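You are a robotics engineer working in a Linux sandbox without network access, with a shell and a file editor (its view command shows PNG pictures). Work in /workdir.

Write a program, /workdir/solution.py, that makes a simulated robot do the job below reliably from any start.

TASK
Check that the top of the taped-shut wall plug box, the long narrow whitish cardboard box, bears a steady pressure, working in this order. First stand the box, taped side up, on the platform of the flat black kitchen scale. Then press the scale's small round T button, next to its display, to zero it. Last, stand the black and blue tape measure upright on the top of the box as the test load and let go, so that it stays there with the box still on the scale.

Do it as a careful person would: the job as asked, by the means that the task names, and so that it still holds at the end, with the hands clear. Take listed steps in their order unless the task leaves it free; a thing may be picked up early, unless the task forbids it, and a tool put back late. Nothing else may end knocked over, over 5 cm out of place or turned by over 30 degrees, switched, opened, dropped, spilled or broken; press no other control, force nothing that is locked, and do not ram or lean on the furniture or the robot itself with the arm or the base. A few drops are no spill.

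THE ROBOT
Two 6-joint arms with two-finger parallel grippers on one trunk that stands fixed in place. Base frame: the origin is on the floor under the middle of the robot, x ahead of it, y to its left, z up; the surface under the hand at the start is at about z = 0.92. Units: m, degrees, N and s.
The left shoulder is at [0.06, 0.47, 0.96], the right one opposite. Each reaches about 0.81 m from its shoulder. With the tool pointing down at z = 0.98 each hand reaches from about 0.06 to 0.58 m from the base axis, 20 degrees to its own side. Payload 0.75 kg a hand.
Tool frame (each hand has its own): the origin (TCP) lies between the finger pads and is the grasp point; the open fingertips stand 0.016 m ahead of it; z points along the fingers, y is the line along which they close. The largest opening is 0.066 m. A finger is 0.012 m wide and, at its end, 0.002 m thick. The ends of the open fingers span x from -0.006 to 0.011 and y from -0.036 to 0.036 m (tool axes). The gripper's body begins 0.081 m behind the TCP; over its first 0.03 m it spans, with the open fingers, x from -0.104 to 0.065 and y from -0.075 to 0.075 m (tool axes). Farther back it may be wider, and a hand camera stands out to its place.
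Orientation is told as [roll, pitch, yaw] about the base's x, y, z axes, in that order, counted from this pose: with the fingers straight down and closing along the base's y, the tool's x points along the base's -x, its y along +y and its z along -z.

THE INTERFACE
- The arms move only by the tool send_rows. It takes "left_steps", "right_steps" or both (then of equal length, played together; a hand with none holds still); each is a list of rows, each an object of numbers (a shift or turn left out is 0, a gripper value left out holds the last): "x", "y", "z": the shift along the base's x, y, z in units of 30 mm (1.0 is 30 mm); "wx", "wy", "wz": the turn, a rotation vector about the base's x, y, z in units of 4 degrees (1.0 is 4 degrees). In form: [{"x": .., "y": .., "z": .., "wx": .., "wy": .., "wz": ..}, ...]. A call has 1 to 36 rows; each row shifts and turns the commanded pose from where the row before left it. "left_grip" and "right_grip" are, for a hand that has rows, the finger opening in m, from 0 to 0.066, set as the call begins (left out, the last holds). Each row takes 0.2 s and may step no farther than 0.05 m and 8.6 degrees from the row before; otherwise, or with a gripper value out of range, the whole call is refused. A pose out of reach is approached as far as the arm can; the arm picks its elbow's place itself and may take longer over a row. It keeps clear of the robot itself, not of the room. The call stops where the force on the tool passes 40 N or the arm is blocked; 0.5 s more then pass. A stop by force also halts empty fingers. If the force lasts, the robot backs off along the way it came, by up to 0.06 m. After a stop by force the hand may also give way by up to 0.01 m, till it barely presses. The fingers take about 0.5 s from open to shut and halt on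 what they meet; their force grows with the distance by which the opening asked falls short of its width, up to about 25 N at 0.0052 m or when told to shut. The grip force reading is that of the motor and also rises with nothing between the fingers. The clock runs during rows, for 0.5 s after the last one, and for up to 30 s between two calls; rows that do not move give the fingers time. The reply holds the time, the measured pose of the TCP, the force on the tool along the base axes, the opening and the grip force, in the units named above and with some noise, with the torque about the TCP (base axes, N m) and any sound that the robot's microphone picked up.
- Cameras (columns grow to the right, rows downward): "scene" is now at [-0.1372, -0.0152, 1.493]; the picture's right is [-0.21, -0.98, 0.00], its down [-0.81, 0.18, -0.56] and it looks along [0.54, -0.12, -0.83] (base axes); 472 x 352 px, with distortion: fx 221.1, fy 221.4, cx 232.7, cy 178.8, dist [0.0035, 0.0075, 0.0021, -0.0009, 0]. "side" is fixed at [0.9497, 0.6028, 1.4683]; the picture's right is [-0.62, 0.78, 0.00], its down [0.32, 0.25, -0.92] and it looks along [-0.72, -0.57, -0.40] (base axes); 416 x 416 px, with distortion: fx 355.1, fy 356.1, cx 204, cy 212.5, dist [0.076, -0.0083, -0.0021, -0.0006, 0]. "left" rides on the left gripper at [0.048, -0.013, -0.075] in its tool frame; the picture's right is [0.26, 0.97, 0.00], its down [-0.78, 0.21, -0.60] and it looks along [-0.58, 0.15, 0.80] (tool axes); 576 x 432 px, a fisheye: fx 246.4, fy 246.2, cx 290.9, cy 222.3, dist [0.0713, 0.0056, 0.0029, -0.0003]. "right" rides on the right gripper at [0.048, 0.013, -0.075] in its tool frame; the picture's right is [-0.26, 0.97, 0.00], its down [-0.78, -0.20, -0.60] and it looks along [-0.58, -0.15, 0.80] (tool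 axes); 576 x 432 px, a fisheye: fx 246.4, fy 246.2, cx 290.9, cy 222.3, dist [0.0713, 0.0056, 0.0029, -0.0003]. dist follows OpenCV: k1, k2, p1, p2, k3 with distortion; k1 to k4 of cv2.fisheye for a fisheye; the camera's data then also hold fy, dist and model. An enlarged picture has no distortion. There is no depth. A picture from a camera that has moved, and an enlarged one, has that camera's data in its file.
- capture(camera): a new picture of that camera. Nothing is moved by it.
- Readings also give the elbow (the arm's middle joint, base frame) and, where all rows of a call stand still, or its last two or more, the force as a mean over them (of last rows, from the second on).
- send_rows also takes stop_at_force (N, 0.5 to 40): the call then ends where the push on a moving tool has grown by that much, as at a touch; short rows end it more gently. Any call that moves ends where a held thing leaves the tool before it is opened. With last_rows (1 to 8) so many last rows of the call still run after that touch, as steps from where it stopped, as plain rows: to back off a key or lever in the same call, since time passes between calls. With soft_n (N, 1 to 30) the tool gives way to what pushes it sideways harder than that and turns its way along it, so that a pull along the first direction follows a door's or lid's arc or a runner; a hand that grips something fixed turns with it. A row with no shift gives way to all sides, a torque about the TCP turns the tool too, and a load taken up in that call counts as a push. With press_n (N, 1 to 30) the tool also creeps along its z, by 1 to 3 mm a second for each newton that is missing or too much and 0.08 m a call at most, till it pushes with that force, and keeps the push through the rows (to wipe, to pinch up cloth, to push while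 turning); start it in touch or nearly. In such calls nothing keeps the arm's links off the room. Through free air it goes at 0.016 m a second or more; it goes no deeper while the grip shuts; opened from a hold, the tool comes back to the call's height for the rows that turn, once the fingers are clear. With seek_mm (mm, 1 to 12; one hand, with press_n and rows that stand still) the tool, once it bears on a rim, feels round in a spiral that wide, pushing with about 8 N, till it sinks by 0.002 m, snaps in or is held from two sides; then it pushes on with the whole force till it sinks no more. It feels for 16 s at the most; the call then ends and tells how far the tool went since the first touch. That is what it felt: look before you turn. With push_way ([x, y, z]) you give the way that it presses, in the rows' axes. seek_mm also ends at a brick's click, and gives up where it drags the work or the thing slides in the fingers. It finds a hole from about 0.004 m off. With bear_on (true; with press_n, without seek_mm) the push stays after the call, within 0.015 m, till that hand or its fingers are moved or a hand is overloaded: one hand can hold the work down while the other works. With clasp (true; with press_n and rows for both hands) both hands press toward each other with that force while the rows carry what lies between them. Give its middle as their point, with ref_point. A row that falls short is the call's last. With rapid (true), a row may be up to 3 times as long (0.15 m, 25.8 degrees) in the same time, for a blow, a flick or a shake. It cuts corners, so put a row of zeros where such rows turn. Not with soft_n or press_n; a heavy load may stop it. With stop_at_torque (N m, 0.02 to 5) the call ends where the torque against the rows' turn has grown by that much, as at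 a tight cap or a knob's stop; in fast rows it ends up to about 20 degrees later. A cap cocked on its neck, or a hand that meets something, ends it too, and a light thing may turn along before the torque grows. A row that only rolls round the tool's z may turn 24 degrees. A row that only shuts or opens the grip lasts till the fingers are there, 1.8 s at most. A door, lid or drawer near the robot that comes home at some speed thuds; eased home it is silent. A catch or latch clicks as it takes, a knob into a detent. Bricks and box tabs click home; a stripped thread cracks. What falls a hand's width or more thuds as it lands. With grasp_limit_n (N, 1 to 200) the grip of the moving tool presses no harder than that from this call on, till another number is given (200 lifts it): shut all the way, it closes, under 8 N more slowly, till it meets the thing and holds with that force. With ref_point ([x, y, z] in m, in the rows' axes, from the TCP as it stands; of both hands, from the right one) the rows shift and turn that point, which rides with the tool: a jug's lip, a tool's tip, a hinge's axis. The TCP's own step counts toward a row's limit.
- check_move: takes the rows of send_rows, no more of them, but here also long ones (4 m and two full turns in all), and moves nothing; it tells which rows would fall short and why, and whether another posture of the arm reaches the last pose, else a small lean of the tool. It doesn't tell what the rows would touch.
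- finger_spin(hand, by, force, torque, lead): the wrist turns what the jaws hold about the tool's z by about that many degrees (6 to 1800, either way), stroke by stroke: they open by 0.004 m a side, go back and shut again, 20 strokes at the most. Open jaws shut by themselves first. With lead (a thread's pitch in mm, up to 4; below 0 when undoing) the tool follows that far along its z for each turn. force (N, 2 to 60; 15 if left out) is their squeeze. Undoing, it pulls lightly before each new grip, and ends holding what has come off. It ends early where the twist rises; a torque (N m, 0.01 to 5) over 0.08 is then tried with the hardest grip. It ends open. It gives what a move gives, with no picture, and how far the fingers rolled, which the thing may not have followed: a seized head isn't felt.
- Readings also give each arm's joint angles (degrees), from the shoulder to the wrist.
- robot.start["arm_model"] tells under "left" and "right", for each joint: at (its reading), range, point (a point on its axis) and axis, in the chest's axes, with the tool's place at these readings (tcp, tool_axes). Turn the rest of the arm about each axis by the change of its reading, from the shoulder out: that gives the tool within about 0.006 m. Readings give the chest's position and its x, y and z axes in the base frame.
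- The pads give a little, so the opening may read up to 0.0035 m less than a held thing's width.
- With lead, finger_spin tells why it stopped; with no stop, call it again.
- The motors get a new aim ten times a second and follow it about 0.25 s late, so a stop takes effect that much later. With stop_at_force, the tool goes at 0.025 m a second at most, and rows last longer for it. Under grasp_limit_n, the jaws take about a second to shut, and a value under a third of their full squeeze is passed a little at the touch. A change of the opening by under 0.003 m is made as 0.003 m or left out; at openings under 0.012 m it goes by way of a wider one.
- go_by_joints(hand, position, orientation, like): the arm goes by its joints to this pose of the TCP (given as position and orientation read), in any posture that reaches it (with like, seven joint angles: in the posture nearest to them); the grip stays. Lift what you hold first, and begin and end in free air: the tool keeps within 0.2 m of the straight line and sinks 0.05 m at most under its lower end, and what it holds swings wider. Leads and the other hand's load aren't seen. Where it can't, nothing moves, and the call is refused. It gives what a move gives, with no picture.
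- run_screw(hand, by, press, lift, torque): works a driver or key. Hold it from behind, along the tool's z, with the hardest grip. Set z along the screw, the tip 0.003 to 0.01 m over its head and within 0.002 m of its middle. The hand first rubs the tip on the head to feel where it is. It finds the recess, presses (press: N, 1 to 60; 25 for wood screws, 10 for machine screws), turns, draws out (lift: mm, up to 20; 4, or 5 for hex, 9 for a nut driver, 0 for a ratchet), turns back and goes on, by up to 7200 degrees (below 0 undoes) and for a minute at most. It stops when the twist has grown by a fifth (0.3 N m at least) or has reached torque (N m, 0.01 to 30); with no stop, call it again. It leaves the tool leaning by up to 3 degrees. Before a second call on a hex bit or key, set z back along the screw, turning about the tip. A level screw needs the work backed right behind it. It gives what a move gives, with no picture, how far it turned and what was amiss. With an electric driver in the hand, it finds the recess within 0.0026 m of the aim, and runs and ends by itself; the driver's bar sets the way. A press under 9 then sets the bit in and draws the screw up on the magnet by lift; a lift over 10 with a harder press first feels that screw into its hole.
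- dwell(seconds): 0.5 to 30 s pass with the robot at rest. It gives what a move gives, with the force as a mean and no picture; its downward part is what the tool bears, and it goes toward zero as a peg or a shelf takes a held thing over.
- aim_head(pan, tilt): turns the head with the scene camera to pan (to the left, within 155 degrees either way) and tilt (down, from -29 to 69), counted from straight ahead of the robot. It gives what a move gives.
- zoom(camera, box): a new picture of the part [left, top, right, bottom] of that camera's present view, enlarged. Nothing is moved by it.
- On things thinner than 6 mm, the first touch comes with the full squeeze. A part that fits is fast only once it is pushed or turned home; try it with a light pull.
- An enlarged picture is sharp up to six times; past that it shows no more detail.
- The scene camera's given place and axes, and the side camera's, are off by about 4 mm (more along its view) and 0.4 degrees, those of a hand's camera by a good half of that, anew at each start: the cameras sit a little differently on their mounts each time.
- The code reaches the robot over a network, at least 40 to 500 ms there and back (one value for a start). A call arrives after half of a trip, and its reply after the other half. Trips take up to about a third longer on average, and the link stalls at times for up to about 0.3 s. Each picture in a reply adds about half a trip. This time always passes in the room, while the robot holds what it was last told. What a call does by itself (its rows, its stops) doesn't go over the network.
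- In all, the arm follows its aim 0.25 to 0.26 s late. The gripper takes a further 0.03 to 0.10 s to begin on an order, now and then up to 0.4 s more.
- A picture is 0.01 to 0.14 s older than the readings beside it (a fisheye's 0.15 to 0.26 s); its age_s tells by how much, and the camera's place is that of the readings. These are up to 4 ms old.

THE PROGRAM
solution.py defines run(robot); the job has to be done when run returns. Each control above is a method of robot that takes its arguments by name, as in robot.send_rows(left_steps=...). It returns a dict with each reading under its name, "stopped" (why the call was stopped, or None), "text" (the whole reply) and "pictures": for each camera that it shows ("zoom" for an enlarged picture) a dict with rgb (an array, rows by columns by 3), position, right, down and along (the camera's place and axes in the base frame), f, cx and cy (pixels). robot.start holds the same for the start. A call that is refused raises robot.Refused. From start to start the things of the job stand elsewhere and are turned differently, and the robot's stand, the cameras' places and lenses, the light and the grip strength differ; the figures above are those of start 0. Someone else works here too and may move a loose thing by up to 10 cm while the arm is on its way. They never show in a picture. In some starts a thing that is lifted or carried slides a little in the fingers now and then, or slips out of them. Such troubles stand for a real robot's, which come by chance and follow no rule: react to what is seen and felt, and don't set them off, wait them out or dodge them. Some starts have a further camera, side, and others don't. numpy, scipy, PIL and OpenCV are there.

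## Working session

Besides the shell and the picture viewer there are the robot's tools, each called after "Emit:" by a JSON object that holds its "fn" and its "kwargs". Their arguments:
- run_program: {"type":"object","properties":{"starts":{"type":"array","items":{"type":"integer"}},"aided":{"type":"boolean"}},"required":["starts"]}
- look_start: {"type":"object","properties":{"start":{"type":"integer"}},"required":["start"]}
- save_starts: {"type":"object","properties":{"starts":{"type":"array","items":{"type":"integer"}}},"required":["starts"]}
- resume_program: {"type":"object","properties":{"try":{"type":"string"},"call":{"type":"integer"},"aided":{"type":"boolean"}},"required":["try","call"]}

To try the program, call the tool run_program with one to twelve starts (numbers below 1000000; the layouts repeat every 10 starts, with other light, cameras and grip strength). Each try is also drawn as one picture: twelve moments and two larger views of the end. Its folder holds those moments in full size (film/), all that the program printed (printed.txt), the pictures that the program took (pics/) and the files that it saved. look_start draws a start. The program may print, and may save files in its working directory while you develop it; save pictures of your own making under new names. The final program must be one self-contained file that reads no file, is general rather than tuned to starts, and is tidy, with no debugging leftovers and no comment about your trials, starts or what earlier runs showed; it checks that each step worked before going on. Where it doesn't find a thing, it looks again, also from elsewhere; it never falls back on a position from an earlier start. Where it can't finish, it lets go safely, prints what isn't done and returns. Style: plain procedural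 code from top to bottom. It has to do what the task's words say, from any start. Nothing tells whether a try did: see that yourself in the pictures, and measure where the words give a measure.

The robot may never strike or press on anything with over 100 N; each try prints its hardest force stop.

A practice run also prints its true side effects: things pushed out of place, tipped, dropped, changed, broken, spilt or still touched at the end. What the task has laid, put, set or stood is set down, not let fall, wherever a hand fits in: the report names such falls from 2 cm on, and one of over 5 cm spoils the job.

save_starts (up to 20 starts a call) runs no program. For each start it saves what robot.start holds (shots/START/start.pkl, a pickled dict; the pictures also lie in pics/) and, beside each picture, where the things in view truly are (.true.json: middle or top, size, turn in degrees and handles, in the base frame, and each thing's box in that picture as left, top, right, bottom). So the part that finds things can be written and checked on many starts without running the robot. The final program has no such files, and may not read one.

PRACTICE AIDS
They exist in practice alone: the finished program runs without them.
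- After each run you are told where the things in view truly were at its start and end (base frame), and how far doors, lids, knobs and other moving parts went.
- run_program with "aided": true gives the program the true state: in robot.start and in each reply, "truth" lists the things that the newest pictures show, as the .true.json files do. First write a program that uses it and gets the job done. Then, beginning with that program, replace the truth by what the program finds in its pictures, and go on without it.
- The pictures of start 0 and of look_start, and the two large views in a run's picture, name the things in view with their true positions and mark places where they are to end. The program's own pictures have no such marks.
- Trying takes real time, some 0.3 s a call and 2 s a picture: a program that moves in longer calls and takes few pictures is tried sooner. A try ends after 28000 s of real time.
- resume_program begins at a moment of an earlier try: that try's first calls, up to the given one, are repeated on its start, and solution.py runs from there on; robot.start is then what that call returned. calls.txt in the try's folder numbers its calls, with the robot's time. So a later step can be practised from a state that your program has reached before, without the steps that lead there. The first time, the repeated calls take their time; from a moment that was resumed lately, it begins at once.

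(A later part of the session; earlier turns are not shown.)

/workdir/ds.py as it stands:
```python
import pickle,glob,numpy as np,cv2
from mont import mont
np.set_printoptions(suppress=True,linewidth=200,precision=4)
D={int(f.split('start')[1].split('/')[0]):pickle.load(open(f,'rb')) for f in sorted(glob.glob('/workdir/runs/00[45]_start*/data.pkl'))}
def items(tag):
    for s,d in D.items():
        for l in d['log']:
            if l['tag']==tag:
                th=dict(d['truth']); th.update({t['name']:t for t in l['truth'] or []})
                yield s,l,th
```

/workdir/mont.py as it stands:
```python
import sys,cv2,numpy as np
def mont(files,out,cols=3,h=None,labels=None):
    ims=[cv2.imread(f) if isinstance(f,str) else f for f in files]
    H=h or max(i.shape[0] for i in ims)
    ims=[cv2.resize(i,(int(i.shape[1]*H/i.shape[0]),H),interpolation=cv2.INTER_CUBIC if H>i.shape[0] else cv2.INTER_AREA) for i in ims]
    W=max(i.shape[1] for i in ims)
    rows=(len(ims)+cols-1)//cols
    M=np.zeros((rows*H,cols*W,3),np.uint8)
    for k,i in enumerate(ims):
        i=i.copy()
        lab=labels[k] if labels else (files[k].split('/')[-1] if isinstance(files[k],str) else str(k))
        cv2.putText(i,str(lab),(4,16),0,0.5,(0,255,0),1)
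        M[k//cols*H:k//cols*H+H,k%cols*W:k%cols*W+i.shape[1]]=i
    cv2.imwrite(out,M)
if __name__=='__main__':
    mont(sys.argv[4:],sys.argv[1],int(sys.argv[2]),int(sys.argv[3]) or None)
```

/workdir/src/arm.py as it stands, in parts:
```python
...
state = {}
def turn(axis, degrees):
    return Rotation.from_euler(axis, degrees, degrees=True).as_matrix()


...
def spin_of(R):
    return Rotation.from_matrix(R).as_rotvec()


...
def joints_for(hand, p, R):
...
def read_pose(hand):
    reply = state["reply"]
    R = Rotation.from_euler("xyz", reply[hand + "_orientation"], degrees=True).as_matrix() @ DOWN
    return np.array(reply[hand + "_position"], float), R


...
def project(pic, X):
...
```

View /workdir/v/a.png

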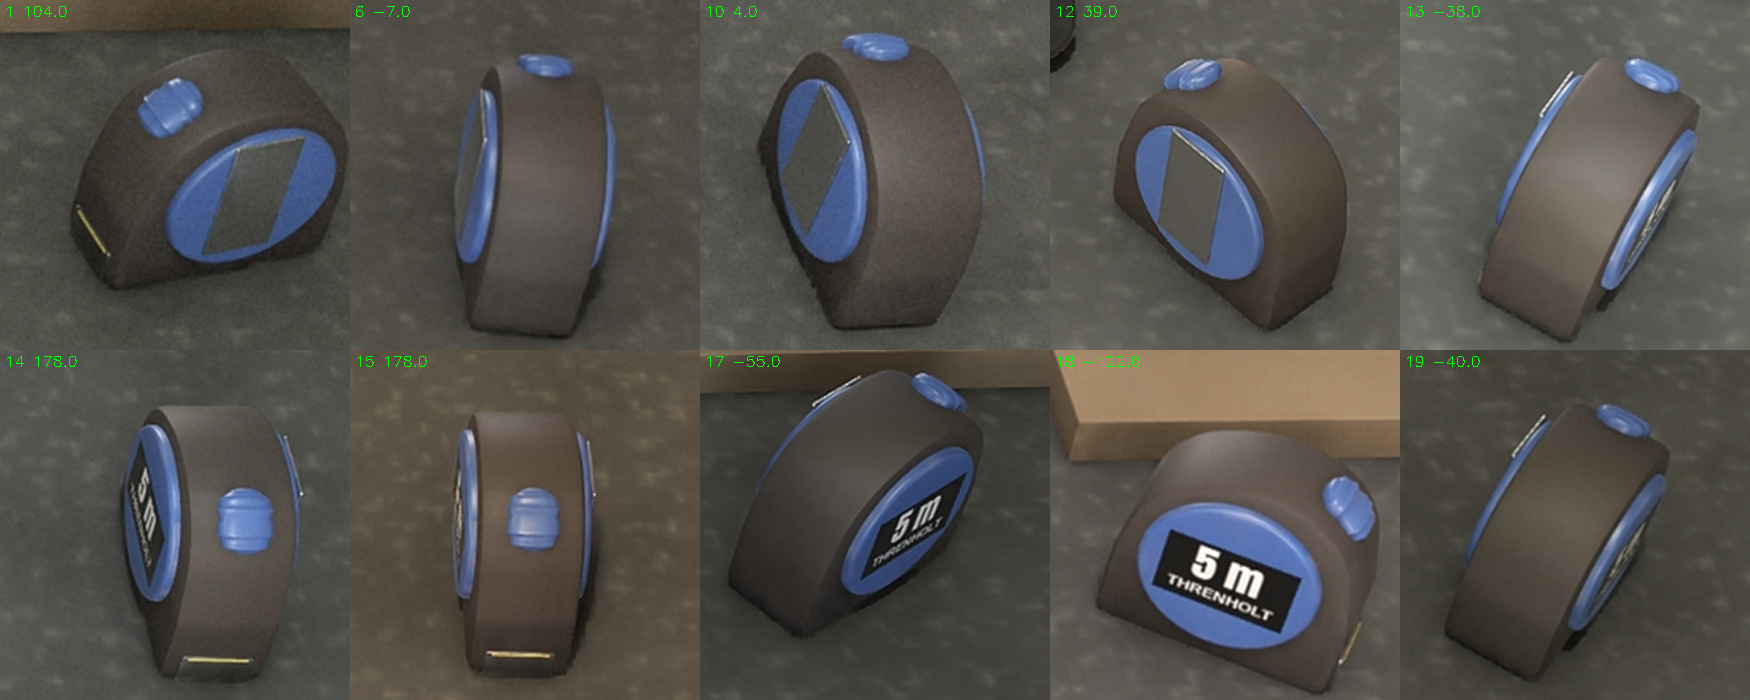

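```bash
cd /workdir; python3 - <<'E'
from ds import *
exec(open('src/arm.py').read())
ims=[];lab=[]
for s in range(0,20):
    st=pickle.load(open(f'shots/{s}/start.pkl','rb')); state['reply']=st
    for h in ('left',):
        p,R=read_pose(h); pic=st['pictures'][h]
        if s<8: print(s,h,(pic['position']-p)@R,pic['along']@R,pic['right']@R,pic['f'],pic['cx'],pic['cy'],pic['rgb'].shape,st[h+'_grip_width'])
for s,l,th in list(items('hbox'))[2::3]:
    state['reply']=l['reply']; p,R=read_pose('left'); pic=l['pic']
    im=cv2.resize(pic['rgb'][:,:,::-1],None,fx=3,fy=3,interpolation=cv2.INTER_CUBIC)
    for sg in (-1,1):
        for X in ([0.006,sg*0.034,0.016],[-0.006,sg*0.034,0.016],[0,sg*0.034,0]):
            u=project(pic,p+R@X); cv2.circle(im,tuple(np.int32((u+.5)*3)),3,(0,0,255),-1)
    u=np.int32(project(pic,p+R@[0,0,0.016])*3)
    ims.append(im[u[1]-130:u[1]+170,u[0]-330:u[0]+370]); lab.append(s)
mont(ims[:8],'v/a.png',2,300,lab)
E
```

```text
0 left [ 0.0469 -0.0117 -0.0744] [-0.5757  0.1517  0.8035] [0.2564 0.9665 0.0013] 246.4 290.9 222.3 (432, 576, 3) 0.066
1 left [ 0.0483 -0.0123 -0.0749] [-0.577   0.1518  0.8025] [0.2552 0.9669 0.0006] 246.4 290.9 222.3 (432, 576, 3) 0.0661
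2 left [ 0.0472 -0.0132 -0.0744] [-0.5781  0.1524  0.8017] [0.2553 0.9669 0.0003] 246.4 290.9 222.3 (432, 576, 3) 0.066
3 left [ 0.0472 -0.0119 -0.0742] [-0.5775  0.1529  0.8019] [0.2562 0.9667 0.0002] 246.4 290.9 222.3 (432, 576, 3) 0.066
4 left [ 0.047  -0.0124 -0.0744] [-0.5771  0.1521  0.8024] [0.2552 0.967  0.0002] 246.4 290.9 222.3 (432, 576, 3) 0.0659
5 left [ 0.0478 -0.0138 -0.0745] [-0.5759  0.1521  0.8032] [0.2558 0.9667 0.0004] 246.4 290.9 222.3 (432, 576, 3) 0.066
6 left [ 0.048  -0.0136 -0.0745] [-0.5754  0.1527  0.8035] [0.257  0.9664 0.0005] 246.4 290.9 222.3 (432, 576, 3) 0.0659
7 left [ 0.0468 -0.0123 -0.0747] [-0.5762  0.1546  0.8025] [ 0.2575  0.9663 -0.0012] 246.4 290.9 222.3 (432, 576, 3) 0.0661
```

View /workdir/v/a.png

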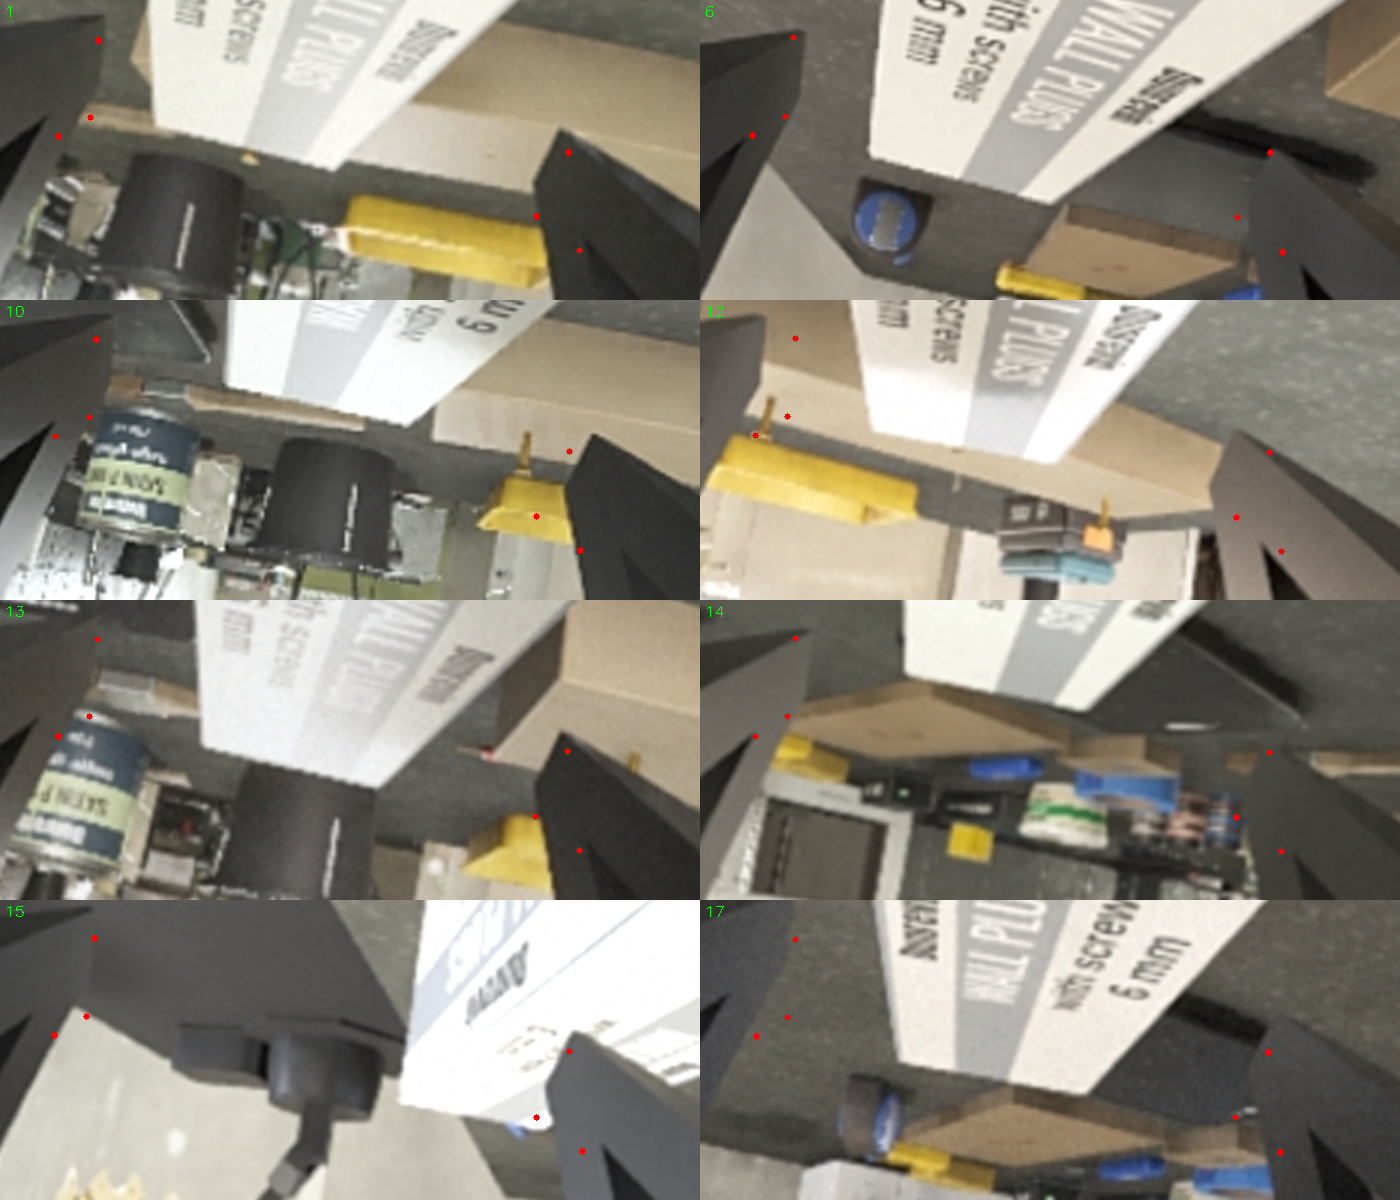

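```bash
cd /workdir; python3 - <<'E'
from ds import *
exec(open('src/arm.py').read())
out=[]
for tag,s0 in (('hbox',1),('htape',1)):
    L=[l for s,l,th in items(tag) if s==s0]
    im=L[0]['pic']['rgb'][:,:,::-1].astype(np.float32)/255
    im=np.uint8(255*im**0.6)
    im=cv2.resize(im[130:400,60:516],None,fx=3,fy=3,interpolation=cv2.INTER_CUBIC)
    for x in range(80,516,20):
        for y in range(140,400,20):
            cv2.circle(im,(int((x-60+.5)*3),int((y-130+.5)*3)),1,(0,0,255),-1)
        cv2.putText(im,str(x),(int((x-60)*3)-12,12),0,0.4,(0,255,0),1)
    for y in range(140,400,20): cv2.putText(im,str(y),(0,int((y-130)*3)+5),0,0.4,(0,255,0),1)
    out.append(im)
cv2.imwrite('v/a.png',np.vstack(out))
E
```

```text
(no output)
```

View /workdir/v/a.png

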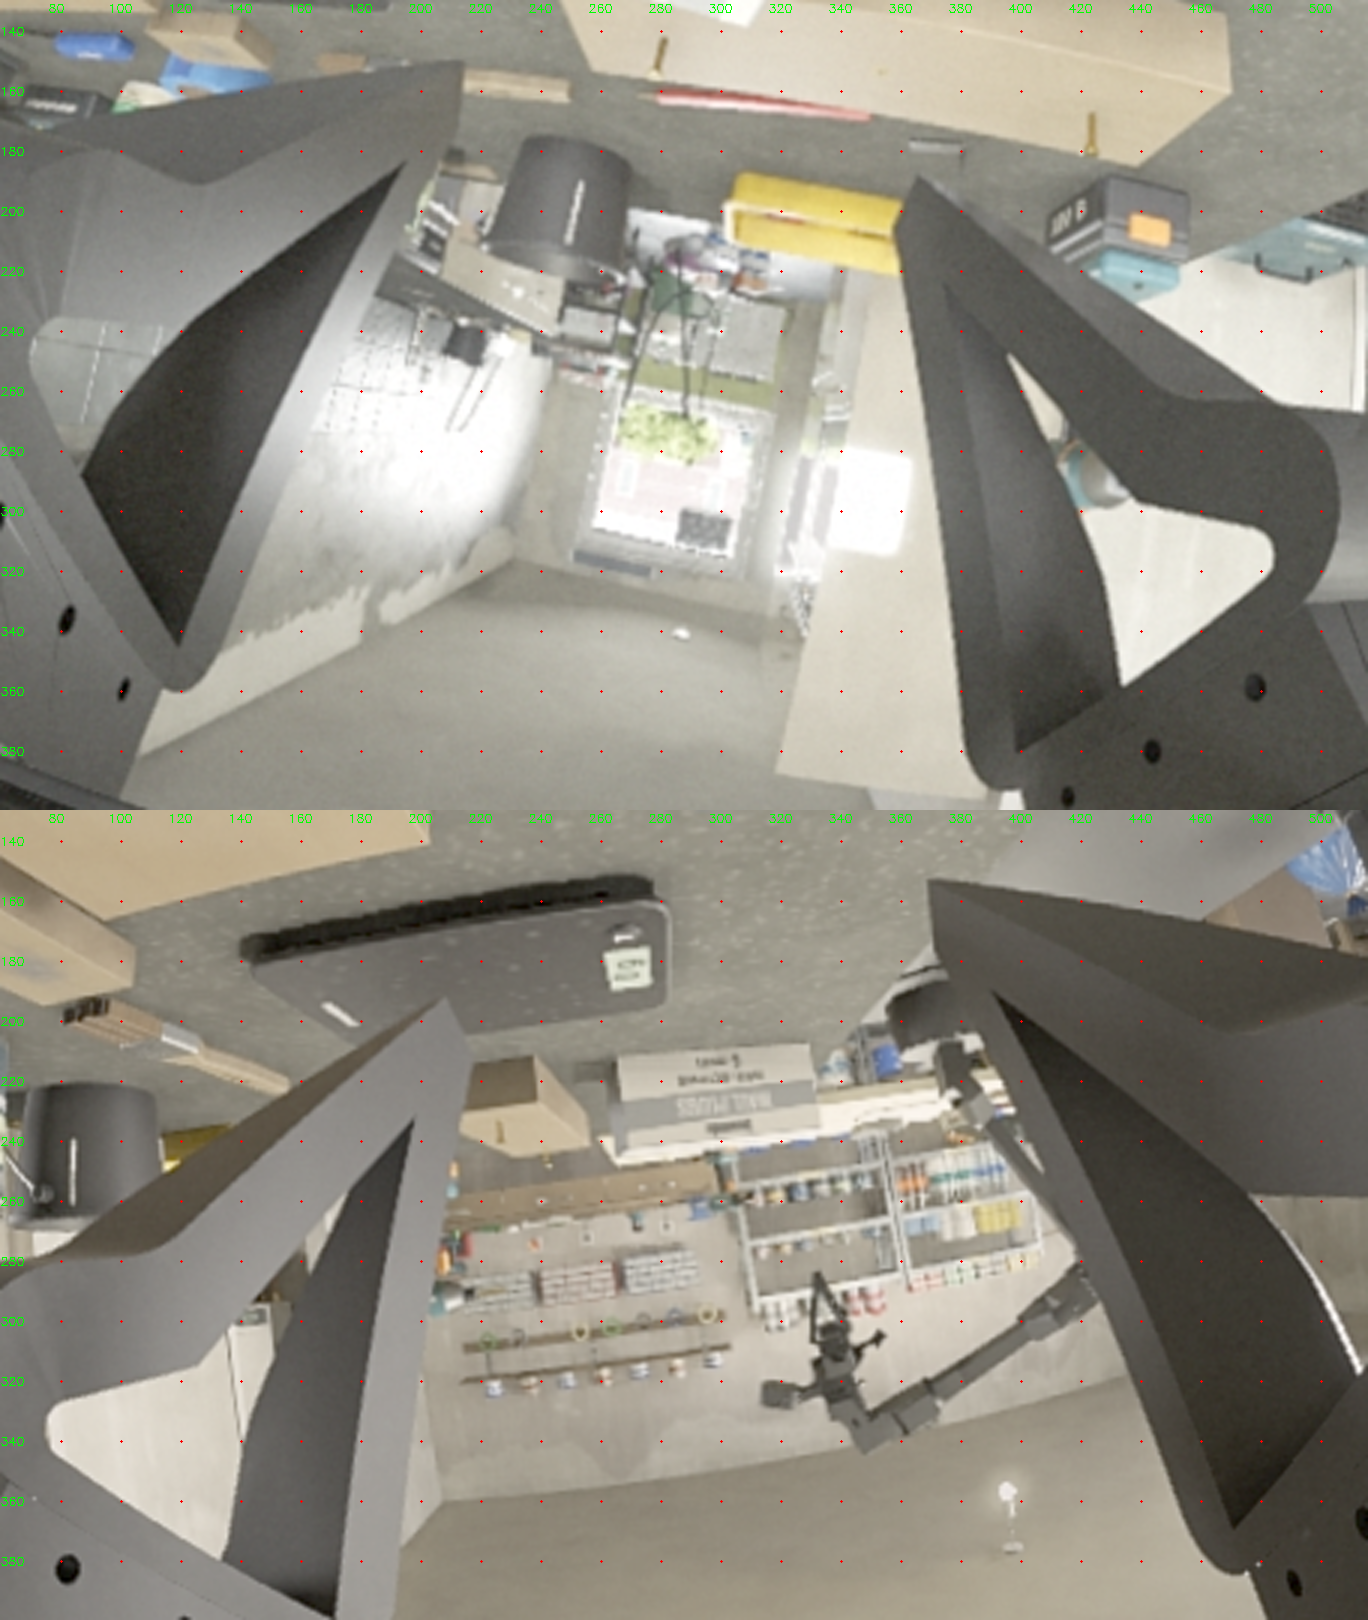

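```bash
cd /workdir; cat > src/edges.py <<'E'


def sample(layer, uv):
    flat = uv.reshape(-1, uv.shape[-2], 2).astype(np.float32)
    return cv2.remap(layer, flat, None, cv2.INTER_LINEAR, borderValue=0).reshape(uv.shape[:-1])


def whiteness(pic):
    return np.log(pic["rgb"].min(axis=2).astype(np.float32) + 15)


def dotted(segments, spacing):
    points, ways = [], []
    for a, b in segments:
        a, b = np.asarray(a, float), np.asarray(b, float)
        length = np.linalg.norm(b - a)
        n = max(3, int(length / spacing))
        points += [a + (b - a) * (i + 1) / (n + 1) for i in range(n)]
        ways += [(b - a) / length] * n
    return np.array(points), np.array(ways)


def shifted(pose, x):
    """The pose moved by x: a shift in the base frame, then a turn about its own origin."""
    x = np.asarray(x, float)
    return pose[0] + x[..., :3], Rotation.from_rotvec(x[..., 3:]).as_matrix() @ pose[1]


def placed(pose, points):
    return pose[0][..., None, :] + points @ np.swapaxes(pose[1], -1, -2)


def edge_pixels(pic, pose, edges):
    """Where the edge points show, and the unit normals to their left."""
    uv = project(pic, placed(pose, edges[0]))
    way = project(pic, placed(pose, edges[0] + 0.001 * edges[1])) - uv
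    return uv, way[..., ::-1] * [1, -1] / (np.linalg.norm(way, axis=-1, keepdims=True) + 1e-9)


def slopes(layer, blur):
    soft = cv2.GaussianBlur(layer, (0, 0), blur)
    return [cv2.Sobel(soft, cv2.CV_32F, 1 - k, k, scale=2.5 * blur / 8) for k in (0, 1)]


def edge_score(pic, slope, pose, edges, step):
    uv, normal = edge_pixels(pic, pose, edges)
    return np.tanh((sample(slope[0], uv) * normal[..., 0] + sample(slope[1], uv) * normal[..., 1]) / step)


def climb(score, spread, blurs, count=900):
    """Cross-entropy search for the offset that scores best, from coarse to fine."""
    random = np.random.default_rng(0)
    best, cover = np.zeros(len(spread)), np.diag(np.square(spread))
    for blur in blurs:
        x = random.multivariate_normal(best, cover, count)
        x[0] = best
        value = score(x, blur) - 0.004 * np.square(x / spread).sum(axis=1)
        elite = x[np.argsort(-value)[:count // 25]]
        best = elite[:4].mean(axis=0)
        cover = 1.3 * (elite - best).T @ (elite - best) / len(elite) + np.diag(np.square(0.01 * spread))
    return best


def nearest_steps(layers, uv, normal, reach, signed):
    offsets = np.arange(-reach - 2, reach + 2.1, 0.25)
    rays = uv[:, None] + offsets[None, :, None] * normal[:, None]
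    rises = [ndimage.gaussian_filter1d(sample(layer, rays), 3.0, order=1)[:, 8:-8] * 10 for layer in layers]
    rise = rises[0] if signed else np.mean(np.abs(rises), axis=0)
    k = np.argmax(rise, axis=1)
    height, width = layers[0].shape
    inside = (np.abs(uv - [width / 2, height / 2]) < [width / 2 - reach - 3, height / 2 - reach - 3]).all(axis=1)
    return offsets[8:-8][k], rise.max(axis=1) * ((k > 0) & (k < rise.shape[1] - 1)), inside


def snap(pic, layers, pose, edges, x, spread, step, signed=True):
    """Least-squares fit of the edges to the nearest steps in brightness, and the share that found one."""
    for reach in (4, 3, 2, 2):
        uv, normal = edge_pixels(pic, shifted(pose, x), edges)
        offset, rise, inside = nearest_steps(layers, uv, normal, reach, signed)
        good = inside & (rise > step)
        goal = (uv + offset[:, None] * normal)[good]

        def misfit(y):
            off = ((project(pic, placed(shifted(pose, y), edges[0][good])) - goal) * normal[good]).sum(axis=1)
            return np.r_[off / np.sqrt(np.sqrt(1 + off * off / 0.25)), y / spread]

        x = least_squares(misfit, x, x_scale=spread, max_nfev=15).x
    return x, good & (np.abs(offset) <= 1.0), inside
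E
cat > fingerfit.py <<'E'
from ds import *
exec(open('src/arm.py').read()); exec(open('src/edges.py').read())
def in_tool(pic,reply,h):
    state['reply']=reply; p,R=read_pose(h)
    return dict(pic,position=(pic['position']-p)@R,right=pic['right']@R,down=pic['down']@R,along=pic['along']@R)
def ray(pic,uv):
    x=cv2.fisheye.undistortPoints(np.array([[uv]],float),np.array([[pic['f'],0,pic['cx']],[0,pic['fy'],pic['cy']],[0,0,1]]),np.array(pic['dist']))[0,0]
    return x[0]*pic['right']+x[1]*pic['down']+pic['along']
views=[]
for s,d in D.items():
    for tag,h in (('hbox','left'),('htape','right')):
        L=[l for l in d['log'] if l['tag']==tag]
        views.append((s,h,in_tool(L[0]['pic'],L[0]['reply'],h),[whiteness(l['pic']) for l in L]))
if __name__=='__main__':
    P={'left':{-1:dict(A=(214,150),B=(212,169),D=(135,345),E=(194,184),F=(119,345),C=(100,170)),1:dict(A=(366,188),B=(358,206),D=(381,360),C=(470,257),E=(374,223),F=(399,378))},
       'right':{-1:dict(A=(208,192),B=(217,210),D=(191,380),E=(198,232),F=(171,398),C=(100,265)),1:dict(A=(369,152),B=(371,171),D=(457,365),E=(391,190),F=(471,369),C=(490,174))}}
    for s,h,pic,_ in views[:2]:
        for sg in (-1,1):
            for k,uv in P[h][sg].items():
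                r=ray(pic,uv); y=sg*(0.034 if k!='C' else 0.05); X=pic['position']+r*(y-pic['position'][1])/r[1]; print(h,sg,k,X)
E
python3 fingerfit.py
```

```text
left -1 A [ 0.0093 -0.034   0.0167]
left -1 B [ 0.0006 -0.034   0.0168]
left -1 D [-0.0082 -0.034  -0.055 ]
left -1 E [ 0.0064 -0.034  -0.0071]
left -1 F [ 0.     -0.034  -0.0588]
left -1 C [ 0.02  -0.05  -0.031]
left 1 A [0.0063 0.034  0.022 ]
left 1 B [-0.0035  0.034   0.0214]
left 1 D [-0.0174  0.034  -0.0463]
left 1 C [ 0.0182  0.05   -0.0315]
left 1 E [0.0017 0.034  0.0012]
left 1 F [-0.0108  0.034  -0.0548]
right -1 A [ 0.0081 -0.034   0.0122]
right -1 B [-0.0013 -0.034   0.0122]
right -1 D [-0.0155 -0.034  -0.0542]
right -1 E [ 0.0034 -0.034  -0.0088]
right -1 F [-0.0088 -0.034  -0.0617]
right -1 C [ 0.0185 -0.05   -0.0367]
right 1 A [0.0062 0.034  0.0177]
right 1 B [-0.0026  0.034   0.0177]
right 1 D [-0.0102  0.034  -0.06  ]
right 1 E [ 0.003   0.034  -0.0083]
right 1 F [-0.0039  0.034  -0.0632]
right 1 C [ 0.0183  0.05   -0.0333]
```

```bash
cd /workdir; cat > fingerfit2.py <<'E'
from fingerfit import *
import time
M=np.array([[0.0075,0.034,0.017],[-0.002,0.034,0.017],[0.019,0.05,-0.033],[-0.012,0.034,-0.05],[0.0035,0.034,-0.006],[-0.005,0.034,-0.058]])
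PAIRS=[(0,1,4),(0,2,12),(1,3,16),(4,5,12)]
def edges_of(M):
    P=[];W=[]
    for sg in (-1,1):
        for a,b,n in PAIRS:
            A,B=M[a]*[1,sg,1],M[b]*[1,sg,1]
            for i in range(n): P.append(A+(B-A)*(i+1)/(n+1)); W.append((B-A)/np.linalg.norm(B-A))
    return np.array(P),np.array(W)
I=(np.zeros(3),np.eye(3))
SP=np.array([.003]*3+[np.radians(1.0)]*3)
X=[]
for s,h,pic,layers in views:
    E=edges_of(M); cache={}
    def score(x,blur):
        if blur not in cache: cache[blur]=[slopes(l,blur) for l in layers]
        return np.mean([np.abs(edge_score(pic,sl,shifted(I,x),E,0.25)) for sl in cache[blur]],axis=(0,2))
    x=climb(score,SP,[3,3,2,2,1.5,1.5,1,1])
    X.append(x)
X=np.array(X)
for it in range(4):
    obs=[]
    for (s,h,pic,layers),x in zip(views,X):
        uv,n=edge_pixels(pic,shifted(I,x),edges_of(M)); off,rise,ins=nearest_steps(layers,uv,n,4 if it<2 else 2,False)
        g=ins&(rise>0.08); obs.append((uv+off[:,None]*n,n,g))
    M0=M.copy()
    def res(z,parts=False):
        Mm=z[:18].reshape(6,3); Xs=z[18:].reshape(-1,6); E=edges_of(Mm); r=[]
        for (s,h,pic,_),x,(goal,n,g) in zip(views,Xs,obs):
            o=((project(pic,placed(shifted(I,x),E[0]))-goal)*n).sum(1)[g]
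            r.append(o/np.sqrt(np.sqrt(1+o*o/.25)))
        if parts: return r
        return np.concatenate(r+[(Xs/SP).ravel()*0.3,[(Mm[0,1]-0.034)/1e-5,(Mm[1,1]-0.034)/1e-5,(Mm[2,2]+0.033)/1e-5,(Mm[3,2]+0.05)/1e-5,(Mm[5,2]+0.058)/1e-5,(Mm[4,2]+0.006)/1e-5],((Mm-M0)/0.01).ravel()])
    z=least_squares(res,np.r_[M.ravel(),X.ravel()],x_scale=0.002,max_nfev=8).x
    M=z[:18].reshape(6,3); X=z[18:].reshape(-1,6)
print(M)
for v,x,r in zip(views,X,res(z,True)): print(v[0],v[1],np.round(x[:3]*1e3,1),np.round(np.degrees(x[3:]),2),len(r),round(r.std(),2))
pickle.dump((M,X),open('fing.pkl','wb'))
E
python3 fingerfit2.py
```

```text
[[ 0.0083  0.034   0.0175]
 [-0.0024  0.034   0.0175]
 [ 0.019   0.0537 -0.033 ]
 [-0.0237  0.0392 -0.05  ]
 [ 0.0004  0.0359 -0.006 ]
 [-0.0167  0.0401 -0.058 ]]
1 left [-0.7 -0.9  3.8] [-0.47  0.07  0.2 ] 84 0.23
1 right [-0.7 -0.9 -2.9] [0.33 0.01 0.07] 84 0.18
6 left [-2.1  1.   0.8] [-0.32 -0.    0.39] 86 0.22
6 right [-0.1 -2.1  1.3] [ 0.16  0.09 -0.2 ] 87 0.23
10 left [ 1.8  1.7 -0.7] [-0.34  0.3   0.2 ] 80 0.21
10 right [-1.1  3.3 -2.4] [ 0.27 -0.15 -0.21] 87 0.22
12 left [-0.7 -4.6  1.5] [ 0.27 -0.26  0.4 ] 85 0.24
12 right [ 1.   0.2 -2. ] [ 0.41 -0.18 -0.16] 87 0.25
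13 left [-0.1 -1.4  1.3] [-0.27  0.15  0.31] 81 0.25
13 right [ 0.8  0.9 -3.1] [ 0.09  0.07 -0.12] 87 0.2
14 left [-2.4  1.2  3.1] [-0.46 -0.17  0.21] 85 0.27
14 right [-1.3  1.5 -2.4] [ 0.18 -0.31 -0.4 ] 87 0.22
15 left [ 1.5 -0.4  0.2] [-0.29  0.03  0.38] 86 0.18
15 right [ 2.5  1.2 -1.5] [0.41 0.18 0.1 ] 88 0.18
17 left [ 4.3 -1.6 -0.7] [-0.52 -0.08 -0.01] 86 0.23
17 right [-2.6  1.  -1.8] [ 0.33  0.27 -0.24] 87 0.19
18 left [-2.6  0.8  3.9] [0.06 0.02 0.43] 86 0.2
18 right [ 2.9 -1.3 -2.3] [ 0.46  0.17 -0.15] 88 0.2
19 left [1.  2.  1.5] [-0.32  0.08  0.34] 83 0.22
19 right [-3.  -2.8  2.8] [ 0.26 -0.22  0.1 ] 88 0.22
```

```bash
cd /workdir
cat > src/things.py <<'E'


BENCH = 0.92
BOX = np.array([0.200, 0.060, 0.090])
SCALE_HEIGHT = 0.018
FINGER = np.array([[0.0083, 0.034, 0.0175], [-0.0024, 0.034, 0.0175], [0.019, 0.0537, -0.033],
                   [-0.0237, 0.0392, -0.05], [0.0004, 0.0359, -0.006], [-0.0167, 0.0401, -0.058]])
ORIGIN = (np.zeros(3), np.eye(3))


def spread_of(across, height, lean, yaw):
    return np.array([across, across, height, *np.radians([lean, lean, yaw])])


def box_edges(pose, eye, spacing=0.008):
    """The outline of the box and the rim of its top, each with the brighter side on its left."""
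    eye = (eye - pose[0]) @ pose[1]
    sides = {}
    for k in range(3):
        for sign in (-1, 1):
            if sign * eye[k] > BOX[k] / 2 + 0.04 * np.linalg.norm(eye):
                n, u, v = sign * np.eye(3)[k], sign * np.eye(3)[(k + 1) % 3], np.eye(3)[(k + 2) % 3]
                ring = [tuple((n + a * u + b * v) * BOX / 2) for a, b in ((-1, -1), (1, -1), (1, 1), (-1, 1))]
                sides.update({(ring[i - 1], ring[i]): k for i in range(4)})
    return dotted([e for e in sides if e[::-1] not in sides], spacing)


def fit_edges(pic, pose, edges_of, spread, blurs, step=0.12):
    layer = whiteness(pic)
    slope = {blur: slopes(layer, blur) for blur in set(blurs)}
    edges = edges_of(pose, pic["position"])
    x = climb(lambda x, blur: edge_score(pic, slope[blur], shifted(pose, x), edges, 0.4).mean(axis=1), spread, blurs)
    edges = edges_of(shifted(pose, x), pic["position"])
    x, found, inside = snap(pic, [layer], pose, edges, x, spread, step)
    return shifted(pose, x), found.sum() / max(inside.sum(), 20)


def finger_edges():
    pairs = ((0, 1), (0, 2), (1, 3), (4, 5))
    return dotted([(FINGER[a] * [1, s, 1], FINGER[b] * [1, s, 1]) for s in (-1, 1) for a, b in pairs], 0.003)


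def in_frame(pic, pose):
    """The picture with its camera's place told in the frame of the pose."""
    return dict(pic, position=(pic["position"] - pose[0]) @ pose[1],
                **{k: pic[k] @ pose[1] for k in ("right", "down", "along")})


def fit_fingers(pics):
    layers = [whiteness(pic) for pic in pics]
    edges, spread = finger_edges(), spread_of(0.003, 0.003, 0.6, 0.6)
    slope = {blur: [slopes(layer, blur) for layer in layers] for blur in (3, 2, 1)}

    def score(x, blur):
        return np.mean([np.abs(edge_score(pics[0], s, shifted(ORIGIN, x), edges, 0.25)) for s in slope[blur]], axis=(0, 2))

    x, found, _ = snap(pics[0], layers, ORIGIN, edges, climb(score, spread, (3, 3, 2, 2, 1, 1, 1)), spread, 0.06, False)
    return shifted(ORIGIN, x), found.mean()
E
cat > t1.py <<'E'
from ds import *
import time
for f in ('arm','edges','things'): exec(open(f'src/{f}.py').read())
def tpose(t): return np.array(t['centre']),turn('z',t['yaw'])
def draw(pic,pose,edges,k=1):
    im=cv2.resize(pic['rgb'][:,:,::-1],None,fx=k,fy=k,interpolation=cv2.INTER_CUBIC)
    for u in project(pic,placed(pose,edges[0])): cv2.circle(im,tuple(np.int32(np.clip((u+.5)*k,-1e4,1e4))),1,(0,0,255),-1)
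    return im
def diff(a,b): return np.round((a[0]-b[0])*1e3,1),np.round(np.degrees(spin_of(a[1]@b[1].T)),1)
E
cat > t2.py <<'E'
from t1 import *
rng=np.random.default_rng(1)
for s,l,th in items('zbox'):
    T=tpose(th['wall plug box']); t=time.time()
    p,q=fit_edges(l['pic'],shifted(T,rng.normal(size=6)*spread_of(.005,0,0,3)),box_edges,spread_of(.012,.005,.5,6),(6,5,4,3,2,1.5,1))
    print(s,*diff(p,T),round(q,2),round(time.time()-t,1))
ims=[]
for s,d in D.items():
    L=[l for l in d['log'] if l['tag']=='hbox']; state['reply']=L[0]['reply']; tool=read_pose('left')
    F,q=fit_fingers([in_frame(L[0]['pic'],tool)])
    for l in L:
        th={t['name']:t for t in l['truth']}; 
        if 'wall plug box' not in th: continue
        T=tpose(th['wall plug box']); state['reply']=l['reply']; tool=read_pose('left')
        pic=in_frame(in_frame(l['pic'],tool),F); pic=in_frame(pic,(-tool[0]@tool[1],tool[1].T))
        p,q2=fit_edges(pic,T,box_edges,spread_of(.01,.01,3,3),(8,6,5,4,3,2,1.5,1,1))
        true=(T[0]+T[1]@p[1].T@(tool[0]-p[0]),T[1]@p[1].T@tool[1])
        print(s,'fing',round(q,2),np.round(F[0]*1e3,1),'true-read',*diff(true,tool),round(q2,2), np.round(joints_for('left',*tool)[0]))
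        ims.append(draw(pic,p,box_edges(p,pic['position']))[:220,100:500])
mont(ims[:24],'v/a.png',3,200)
E
python3 t2.py
```

```text
1 [-1.1 -3.9  0.7] [ 0.2 -0.4 -0.7] 1.0 0.1
6 [ 3.1  4.1 -5.1] [ 0.3 -0.3  0. ] 0.92 0.1
10 [ 6.6  0.9 -4.7] [ 0.1  0.  -0.2] 0.98 0.1
12 [-1.2  0.  -3.7] [-0.2  0.7  0. ] 1.0 0.1
13 [-2.3 -0.4  0.4] [ 0.2 -0.1 -0.6] 0.95 0.1
14 [-2.8 -5.2  3.9] [ 0.2 -0.8  0.3] 0.97 0.1
15 [-0.3  6.7  2.3] [ 0.1 -0.3  0.5] 1.0 0.1
17 [10.7  2.4 -1.5] [ 0.3 -0.7  1.2] 1.0 0.1
18 [-3.5 -2.  -4.4] [-0.1  0.2 -0.1] 0.97 0.1
19 [ 4.9  6.4 -7.8] [ 0.  -0.5 -0.2] 0.99 0.1
1 fing 0.91 [-0.7 -0.9  3.9] true-read [-0.6  1.  -2.8] [-0.2  0.4  2.2] 1.0 [-36. 113.   5.  17.  54. -25.]
1 fing 0.91 [-0.7 -0.9  3.9] true-read [-23.5   5.8  -2.6] [1.4 0.5 2.4] 0.82 [-36. 113.  -4.  19.  45. -29.]
1 fing 0.91 [-0.7 -0.9  3.9] true-read [ 2.   0.8 -2.3] [0.9 0.6 2.3] 0.96 [-36. 113. -10.  23.  40. -33.]
6 fing 0.9 [-2.1  1.   0.8] true-read [-3.1 -2.4 -4.5] [1.7 0.6 2.8] 1.0 [  6.  57.   9. -47. 107.  91.]
6 fing 0.9 [-2.1  1.   0.8] true-read [-3. -2. -4.] [2.  0.4 2.5] 1.0 [  6.  59.  -1. -44.  98.  99.]
6 fing 0.9 [-2.1  1.   0.8] true-read [-3.5 -2.2 -4.6] [ 1.9 -0.2  2.4] 1.0 [  6.  59.  -6. -44.  94. 103.]
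10 fing 0.88 [ 1.8  1.7 -0.6] true-read [ 2.  -5.3  6.2] [ 0.1 -2.8  0.6] 0.95 [-73.  82.  -0.  41.  70. -68.]
10 fing 0.88 [ 1.8  1.7 -0.6] true-read [ 1.  -7.4  6.3] [ 0.6 -2.6  0.3] 1.0 [-73.  82.  -9.  44.  63. -75.]
10 fing 0.88 [ 1.8  1.7 -0.6] true-read [ 0.4 -8.   6.1] [ 0.6 -2.7  0.1] 1.0 [-73.  81. -14.  46.  59. -79.]
12 fing 0.94 [-0.7 -4.6  1.5] true-read [1.  2.  0.1] [ 1.3  0.6 -1.8] 1.0 [-71.  88.   0.  45.  95. -95.]
12 fing 0.94 [-0.7 -4.6  1.5] true-read [0.1 0.8 0.4] [ 1.6  0.8 -1.8] 0.98 [ -71.   87.  -10.   45.   88. -102.]
12 fing 0.94 [-0.7 -4.6  1.5] true-read [-1.5  0.1  0.5] [ 1.6  0.8 -1.8] 0.96 [ -71.   86.  -14.   45.   85. -105.]
13 fing 0.89 [-0.2 -1.4  1.3] true-read [-4.1 -3.7  0.4] [ 0.1  0.9 -1.2] 1.0 [-56.  77.   1.  37.  64. -59.]
13 fing 0.89 [-0.2 -1.4  1.3] true-read [-9.1 -6.7 -1.2] [ 3.2  0.9 -1. ] 0.98 [-56.  76.  -8.  40.  57. -65.]
13 fing 0.89 [-0.2 -1.4  1.3] true-read [-4.4 -2.9 -0. ] [ 0.2  1.3 -0.9] 0.93 [-56.  76. -13.  42.  53. -69.]
14 fing 0.94 [-2.4  1.1  3. ] true-read [ 0.8 -2.9 12.4] [-3.1 -1.8 -0.5] 0.9 [-41. 111.   4. -14.  52.  19.]
14 fing 0.94 [-2.4  1.1  3. ] true-read [-1.4 -4.  11.8] [-2.6 -3.1 -0.3] 1.0 [-41. 112.  -5. -17.  43.  23.]
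14 fing 0.94 [-2.4  1.1  3. ] true-read [-2.7 -2.5 11.6] [-2.4 -3.7 -0.2] 0.98 [-41. 110. -11. -18.  37.  25.]
15 fing 0.96 [ 1.5 -0.4  0.4] true-read [ 1.4 -4.6  1.5] [-1.  -1.6  0.4] 1.0 [-17.  83.  -0. -45.  98.  97.]
15 fing 0.96 [ 1.5 -0.4  0.4] true-read [-0.  -4.9  1. ] [-0.9 -2.2  0.9] 0.94 [-17.  82. -10. -44.  91. 104.]
15 fing 0.96 [ 1.5 -0.4  0.4] true-read [-0.4 -4.3  0.2] [-0.9 -2.4  0.9] 0.88 [-17.  81. -14. -44.  89. 107.]
17 fing 0.9 [ 4.3 -1.5 -0.8] true-read [ 2.6 -1.6 -6.1] [ 2.8 -0.8 -1.8] 1.0 [-13. 105.   2. -41.  70.  65.]
17 fing 0.9 [ 4.3 -1.5 -0.8] true-read [ 0.  -0.4 -5.5] [ 2.9 -1.  -2.2] 0.96 [-13. 104.  -8. -43.  63.  72.]
17 fing 0.9 [ 4.3 -1.5 -0.8] true-read [-1.2  0.8 -5.3] [ 2.7 -0.9 -2.4] 0.98 [-13. 103. -13. -46.  60.  77.]
18 fing 0.94 [-2.6  0.8  4.1] true-read [10.7 13.8 -4.2] [0.8 4.9 2.2] 1.0 [-68.  78.   1.  43.  77. -75.]
18 fing 0.94 [-2.6  0.8  4.1] true-read [-9.1 13.6 -4.8] [1.1 3.8 2.5] 0.87 [-68.  78.  -8.  45.  70. -81.]
18 fing 0.94 [-2.6  0.8  4.1] true-read [ 3.5 14.4 -4.6] [1.3 3.1 2.7] 0.8 [-68.  77. -13.  47.  67. -85.]
19 fing 0.95 [1.  2.  1.6] true-read [-0.7 -1.2 -0.4] [-0.1 -0.9  0.4] 1.0 [-13.  87.   0. -45.  95.  94.]
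19 fing 0.95 [1.  2.  1.6] true-read [ 0.2  0.2 -0. ] [-0.  -0.9  0.5] 1.0 [-14.  87.  -9. -45.  88. 101.]
19 fing 0.95 [1.  2.  1.6] true-read [4.  6.5 0.6] [0.3 0.9 0.3] 0.93 [-14.  86. -15. -45.  85. 104.]
```

```bash
cd /workdir; python3 - <<'E'
import re
s=open('src/things.py').read()
a=s.index('def fit_edges'); b=s.index('def finger_edges')
s=s[:a]+'''def fit_edges(pic, layer, pose, edges_of, spread, blurs):
    slope = {blur: slopes(layer, blur) for blur in set(blurs)}
    fits = []
    for seed in range(4):
        edges = edges_of(pose, pic["position"])
        x = climb(lambda x, blur: edge_score(pic, slope[blur], shifted(pose, x), edges, 0.6).mean(axis=1), spread, blurs, seed)
        edges = edges_of(shifted(pose, x), pic["position"])
        x, found, inside = snap(pic, [layer], pose, edges, x, spread, 0.1)
        sharp = edge_score(pic, slope[blurs[-1]], shifted(pose, x), edges, 0.6).sum() / max(inside.sum(), 30)
        fits.append((sharp - 0.004 * np.square(x / spread).sum(), shifted(pose, x), found.sum() / max(inside.sum(), 30)))
    return max(fits, key=lambda fit: fit[0])[1:]


def without_print(layer, size):
    return cv2.morphologyEx(layer, cv2.MORPH_CLOSE, cv2.getStructuringElement(cv2.MORPH_ELLIPSE, (size, size)))


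def fit_box(pic, pose, spread):
    layer = without_print(whiteness(pic), 7)
    return fit_edges(pic, layer, pose, box_edges, spread, (8, 6, 5, 4, 3, 3, 2, 2, 1.5, 1.5, 1, 1))


'''+s[b:]
s=s.replace("return dotted([e for e in sides if e[::-1] not in sides], spacing)","return dotted([e for e in sides if e[::-1] not in sides], spacing, 16)").replace('spacing=0.008','spacing=0.007')
s=s.replace("for a, b in pairs], 0.003)","for a, b in pairs], 0.003, 4)").replace("(3, 3, 2, 2, 1, 1, 1))","(3, 3, 2, 2, 1, 1, 1), 0)")
open('src/things.py','w').write(s)
s=open('src/edges.py').read()
s=s.replace('def dotted(segments, spacing):','def dotted(segments, spacing, least):').replace('n = max(3, int(length / spacing))','n = max(least, int(length / spacing))')
s=s.replace('def climb(score, spread, blurs, count=900):','def climb(score, spread, blurs, seed, count=900):').replace('default_rng(0)','default_rng(seed)')
open('src/edges.py','w').write(s)
s=open('t2.py').read()
s=s.replace("p,q=fit_edges(l['pic'],shifted(T,rng.normal(size=6)*spread_of(.005,0,0,3)),box_edges,spread_of(.012,.005,.5,6),(6,5,4,3,2,1.5,1))","p,q=fit_box(l['pic'],shifted(T,rng.normal(size=6)*spread_of(.005,0,0,3)),spread_of(.012,.005,.5,6))")
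s=s.replace("fit_edges(pic,T,box_edges,spread_of(.01,.01,3,3),(8,6,5,4,3,2,1.5,1,1))","fit_box(pic,T,spread_of(.012,.01,3,3))")
s=s.replace("print(s,'fing',round(q,2),np.round(F[0]*1e3,1),'true-read',*diff(true,tool),round(q2,2), np.round(joints_for('left',*tool)[0]))","print(s,*diff(true,tool),round(q2,2),end=' | ' if l is not L[-1] else '\\n')")
open('t2.py','w').write(s)
E
python3 t2.py; python3 - <<'E'
from t1 import *
ims=[]
for s,l,th in list(items('zscale'))[:2]+list(items('hbutton'))[:1]:
    c=np.array(th['kitchen scale']['centre'])+[0,0,0.009]
    g=np.mgrid[0.13:-0.13:521j,0.11:-0.11:441j]; X=c+np.stack([g[0],g[1],0*g[0]],-1)
    im=cv2.remap(l['pic']['rgb'][:,:,::-1],project(l['pic'],X).astype(np.float32),None,cv2.INTER_CUBIC)
    im=np.uint8(255*(im/255)**0.7); im[::20,::20]=(0,0,255); im[260,::4]=(0,255,0); im[::4,220]=(0,255,0)
    ims.append(im)
cv2.imwrite('v/a.png',np.hstack(ims))
E
```

```text
1 [-0.8 -3.7  0.5] [ 0.4 -0.5 -0.7] 1.0 0.8
6 [ 4.   4.7 -5.8] [ 0.4 -0.3  0. ] 0.81 0.8
10 [ 7.2  1.1 -5.3] [ 0.1 -0.  -0.2] 0.95 0.7
12 [ 0.9  1.3 -6.6] [-0.1  0.2 -0.1] 0.98 0.7
13 [-1.8 -0.2 -0.1] [ 0.2 -0.2 -0.6] 0.89 0.7
14 [-3.3 -5.5  4.5] [ 0.4 -0.8  0.4] 1.0 0.8
15 [-0.2  6.8  2.2] [ 0.1 -0.3  0.4] 0.93 0.7
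17 [10.6  2.4 -1.3] [ 0.3 -0.8  1.1] 1.0 0.8
18 [-2.8 -1.7 -5.2] [-0.   0.2 -0.1] 0.97 0.8
19 [ 5.4  6.8 -8.3] [ 0.1 -0.5 -0.2] 0.89 0.8
1 [-0.7  0.9 -2.6] [-0.1  0.4  2.1] 0.97 | 1 [-26.2   4.5  -3. ] [ 3.  -0.1  2.4] 0.78 | 1 [ 2.   0.9 -2.1] [0.7 0.8 2.4] 0.95
6 [-2.  -1.3 -4. ] [1.7 1.1 2.8] 1.0 | 6 [-2.4 -0.6 -3.7] [1.9 0.9 2.5] 0.91 | 6 [-3.2 -2.3 -4.5] [2.  0.1 2.4] 1.0
10 [ 5.6 -9.7  9.7] [ 1.4 -1.3  1.4] 0.93 | 10 [-0.3 -6.9  6.4] [ 0.4 -2.8  0.2] 1.0 | 10 [ 1.  -8.1  6.3] [ 0.4 -2.6  0.1] 0.97
12 [1.  0.8 0.4] [ 1.8  0.9 -1.8] 1.0 | 12 [0.3 0.2 0.6] [ 2.   1.1 -1.8] 0.98 | 12 [-1.7 -0.2  0.6] [ 1.7  0.9 -1.7] 0.94
13 [-5.7 -3.2  0.7] [-0.1  0.8 -1.2] 1.0 | 13 [-10.4  -6.7  -1. ] [ 3.2  0.8 -1. ] 0.97 | 13 [-3.7 -2.3  1.2] [-0.2  1.9 -1. ] 0.87
14 [-1.4 -5.3 12.2] [-2.4 -3.  -0.6] 0.89 | 14 [-2.3 -3.8 11.8] [-2.4 -3.5 -0.3] 1.0 | 14 [-2.4 -3.5 11.5] [-2.2 -3.9 -0.1] 1.0
15 [ 0.5 -3.6  1.6] [-1.3 -2.2  0.4] 1.0 | 15 [-0.2 -4.5  1.2] [-0.9 -2.3  1. ] 0.95 | 15 [-0.5 -4.1  0.4] [-0.9 -2.4  1. ] 0.91
17 [ 1.4 -1.1 -6.1] [ 2.8 -1.2 -1.9] 1.0 | 17 [-0.4  0.2 -5.4] [ 2.9 -1.2 -2.2] 0.97 | 17 [-1.5  0.9 -5.3] [ 2.8 -1.2 -2.4] 1.0
18 [ 9.9 11.4 -4. ] [2.  4.9 2.2] 0.96 | 18 [-11.4  12.7  -4.5] [1.7 3.8 2.6] 0.87 | 18 [ 3.  13.9 -4.5] [1.9 3.  2.7] 0.83
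19 [-1.2 -1.3 -0.1] [-0.1 -1.1  0.4] 1.0 | 19 [0.3 0.2 0.1] [-0.  -0.8  0.5] 1.0 | 19 [-1.  -0.7 -0. ] [-0.4 -1.8  0.4] 1.0
```

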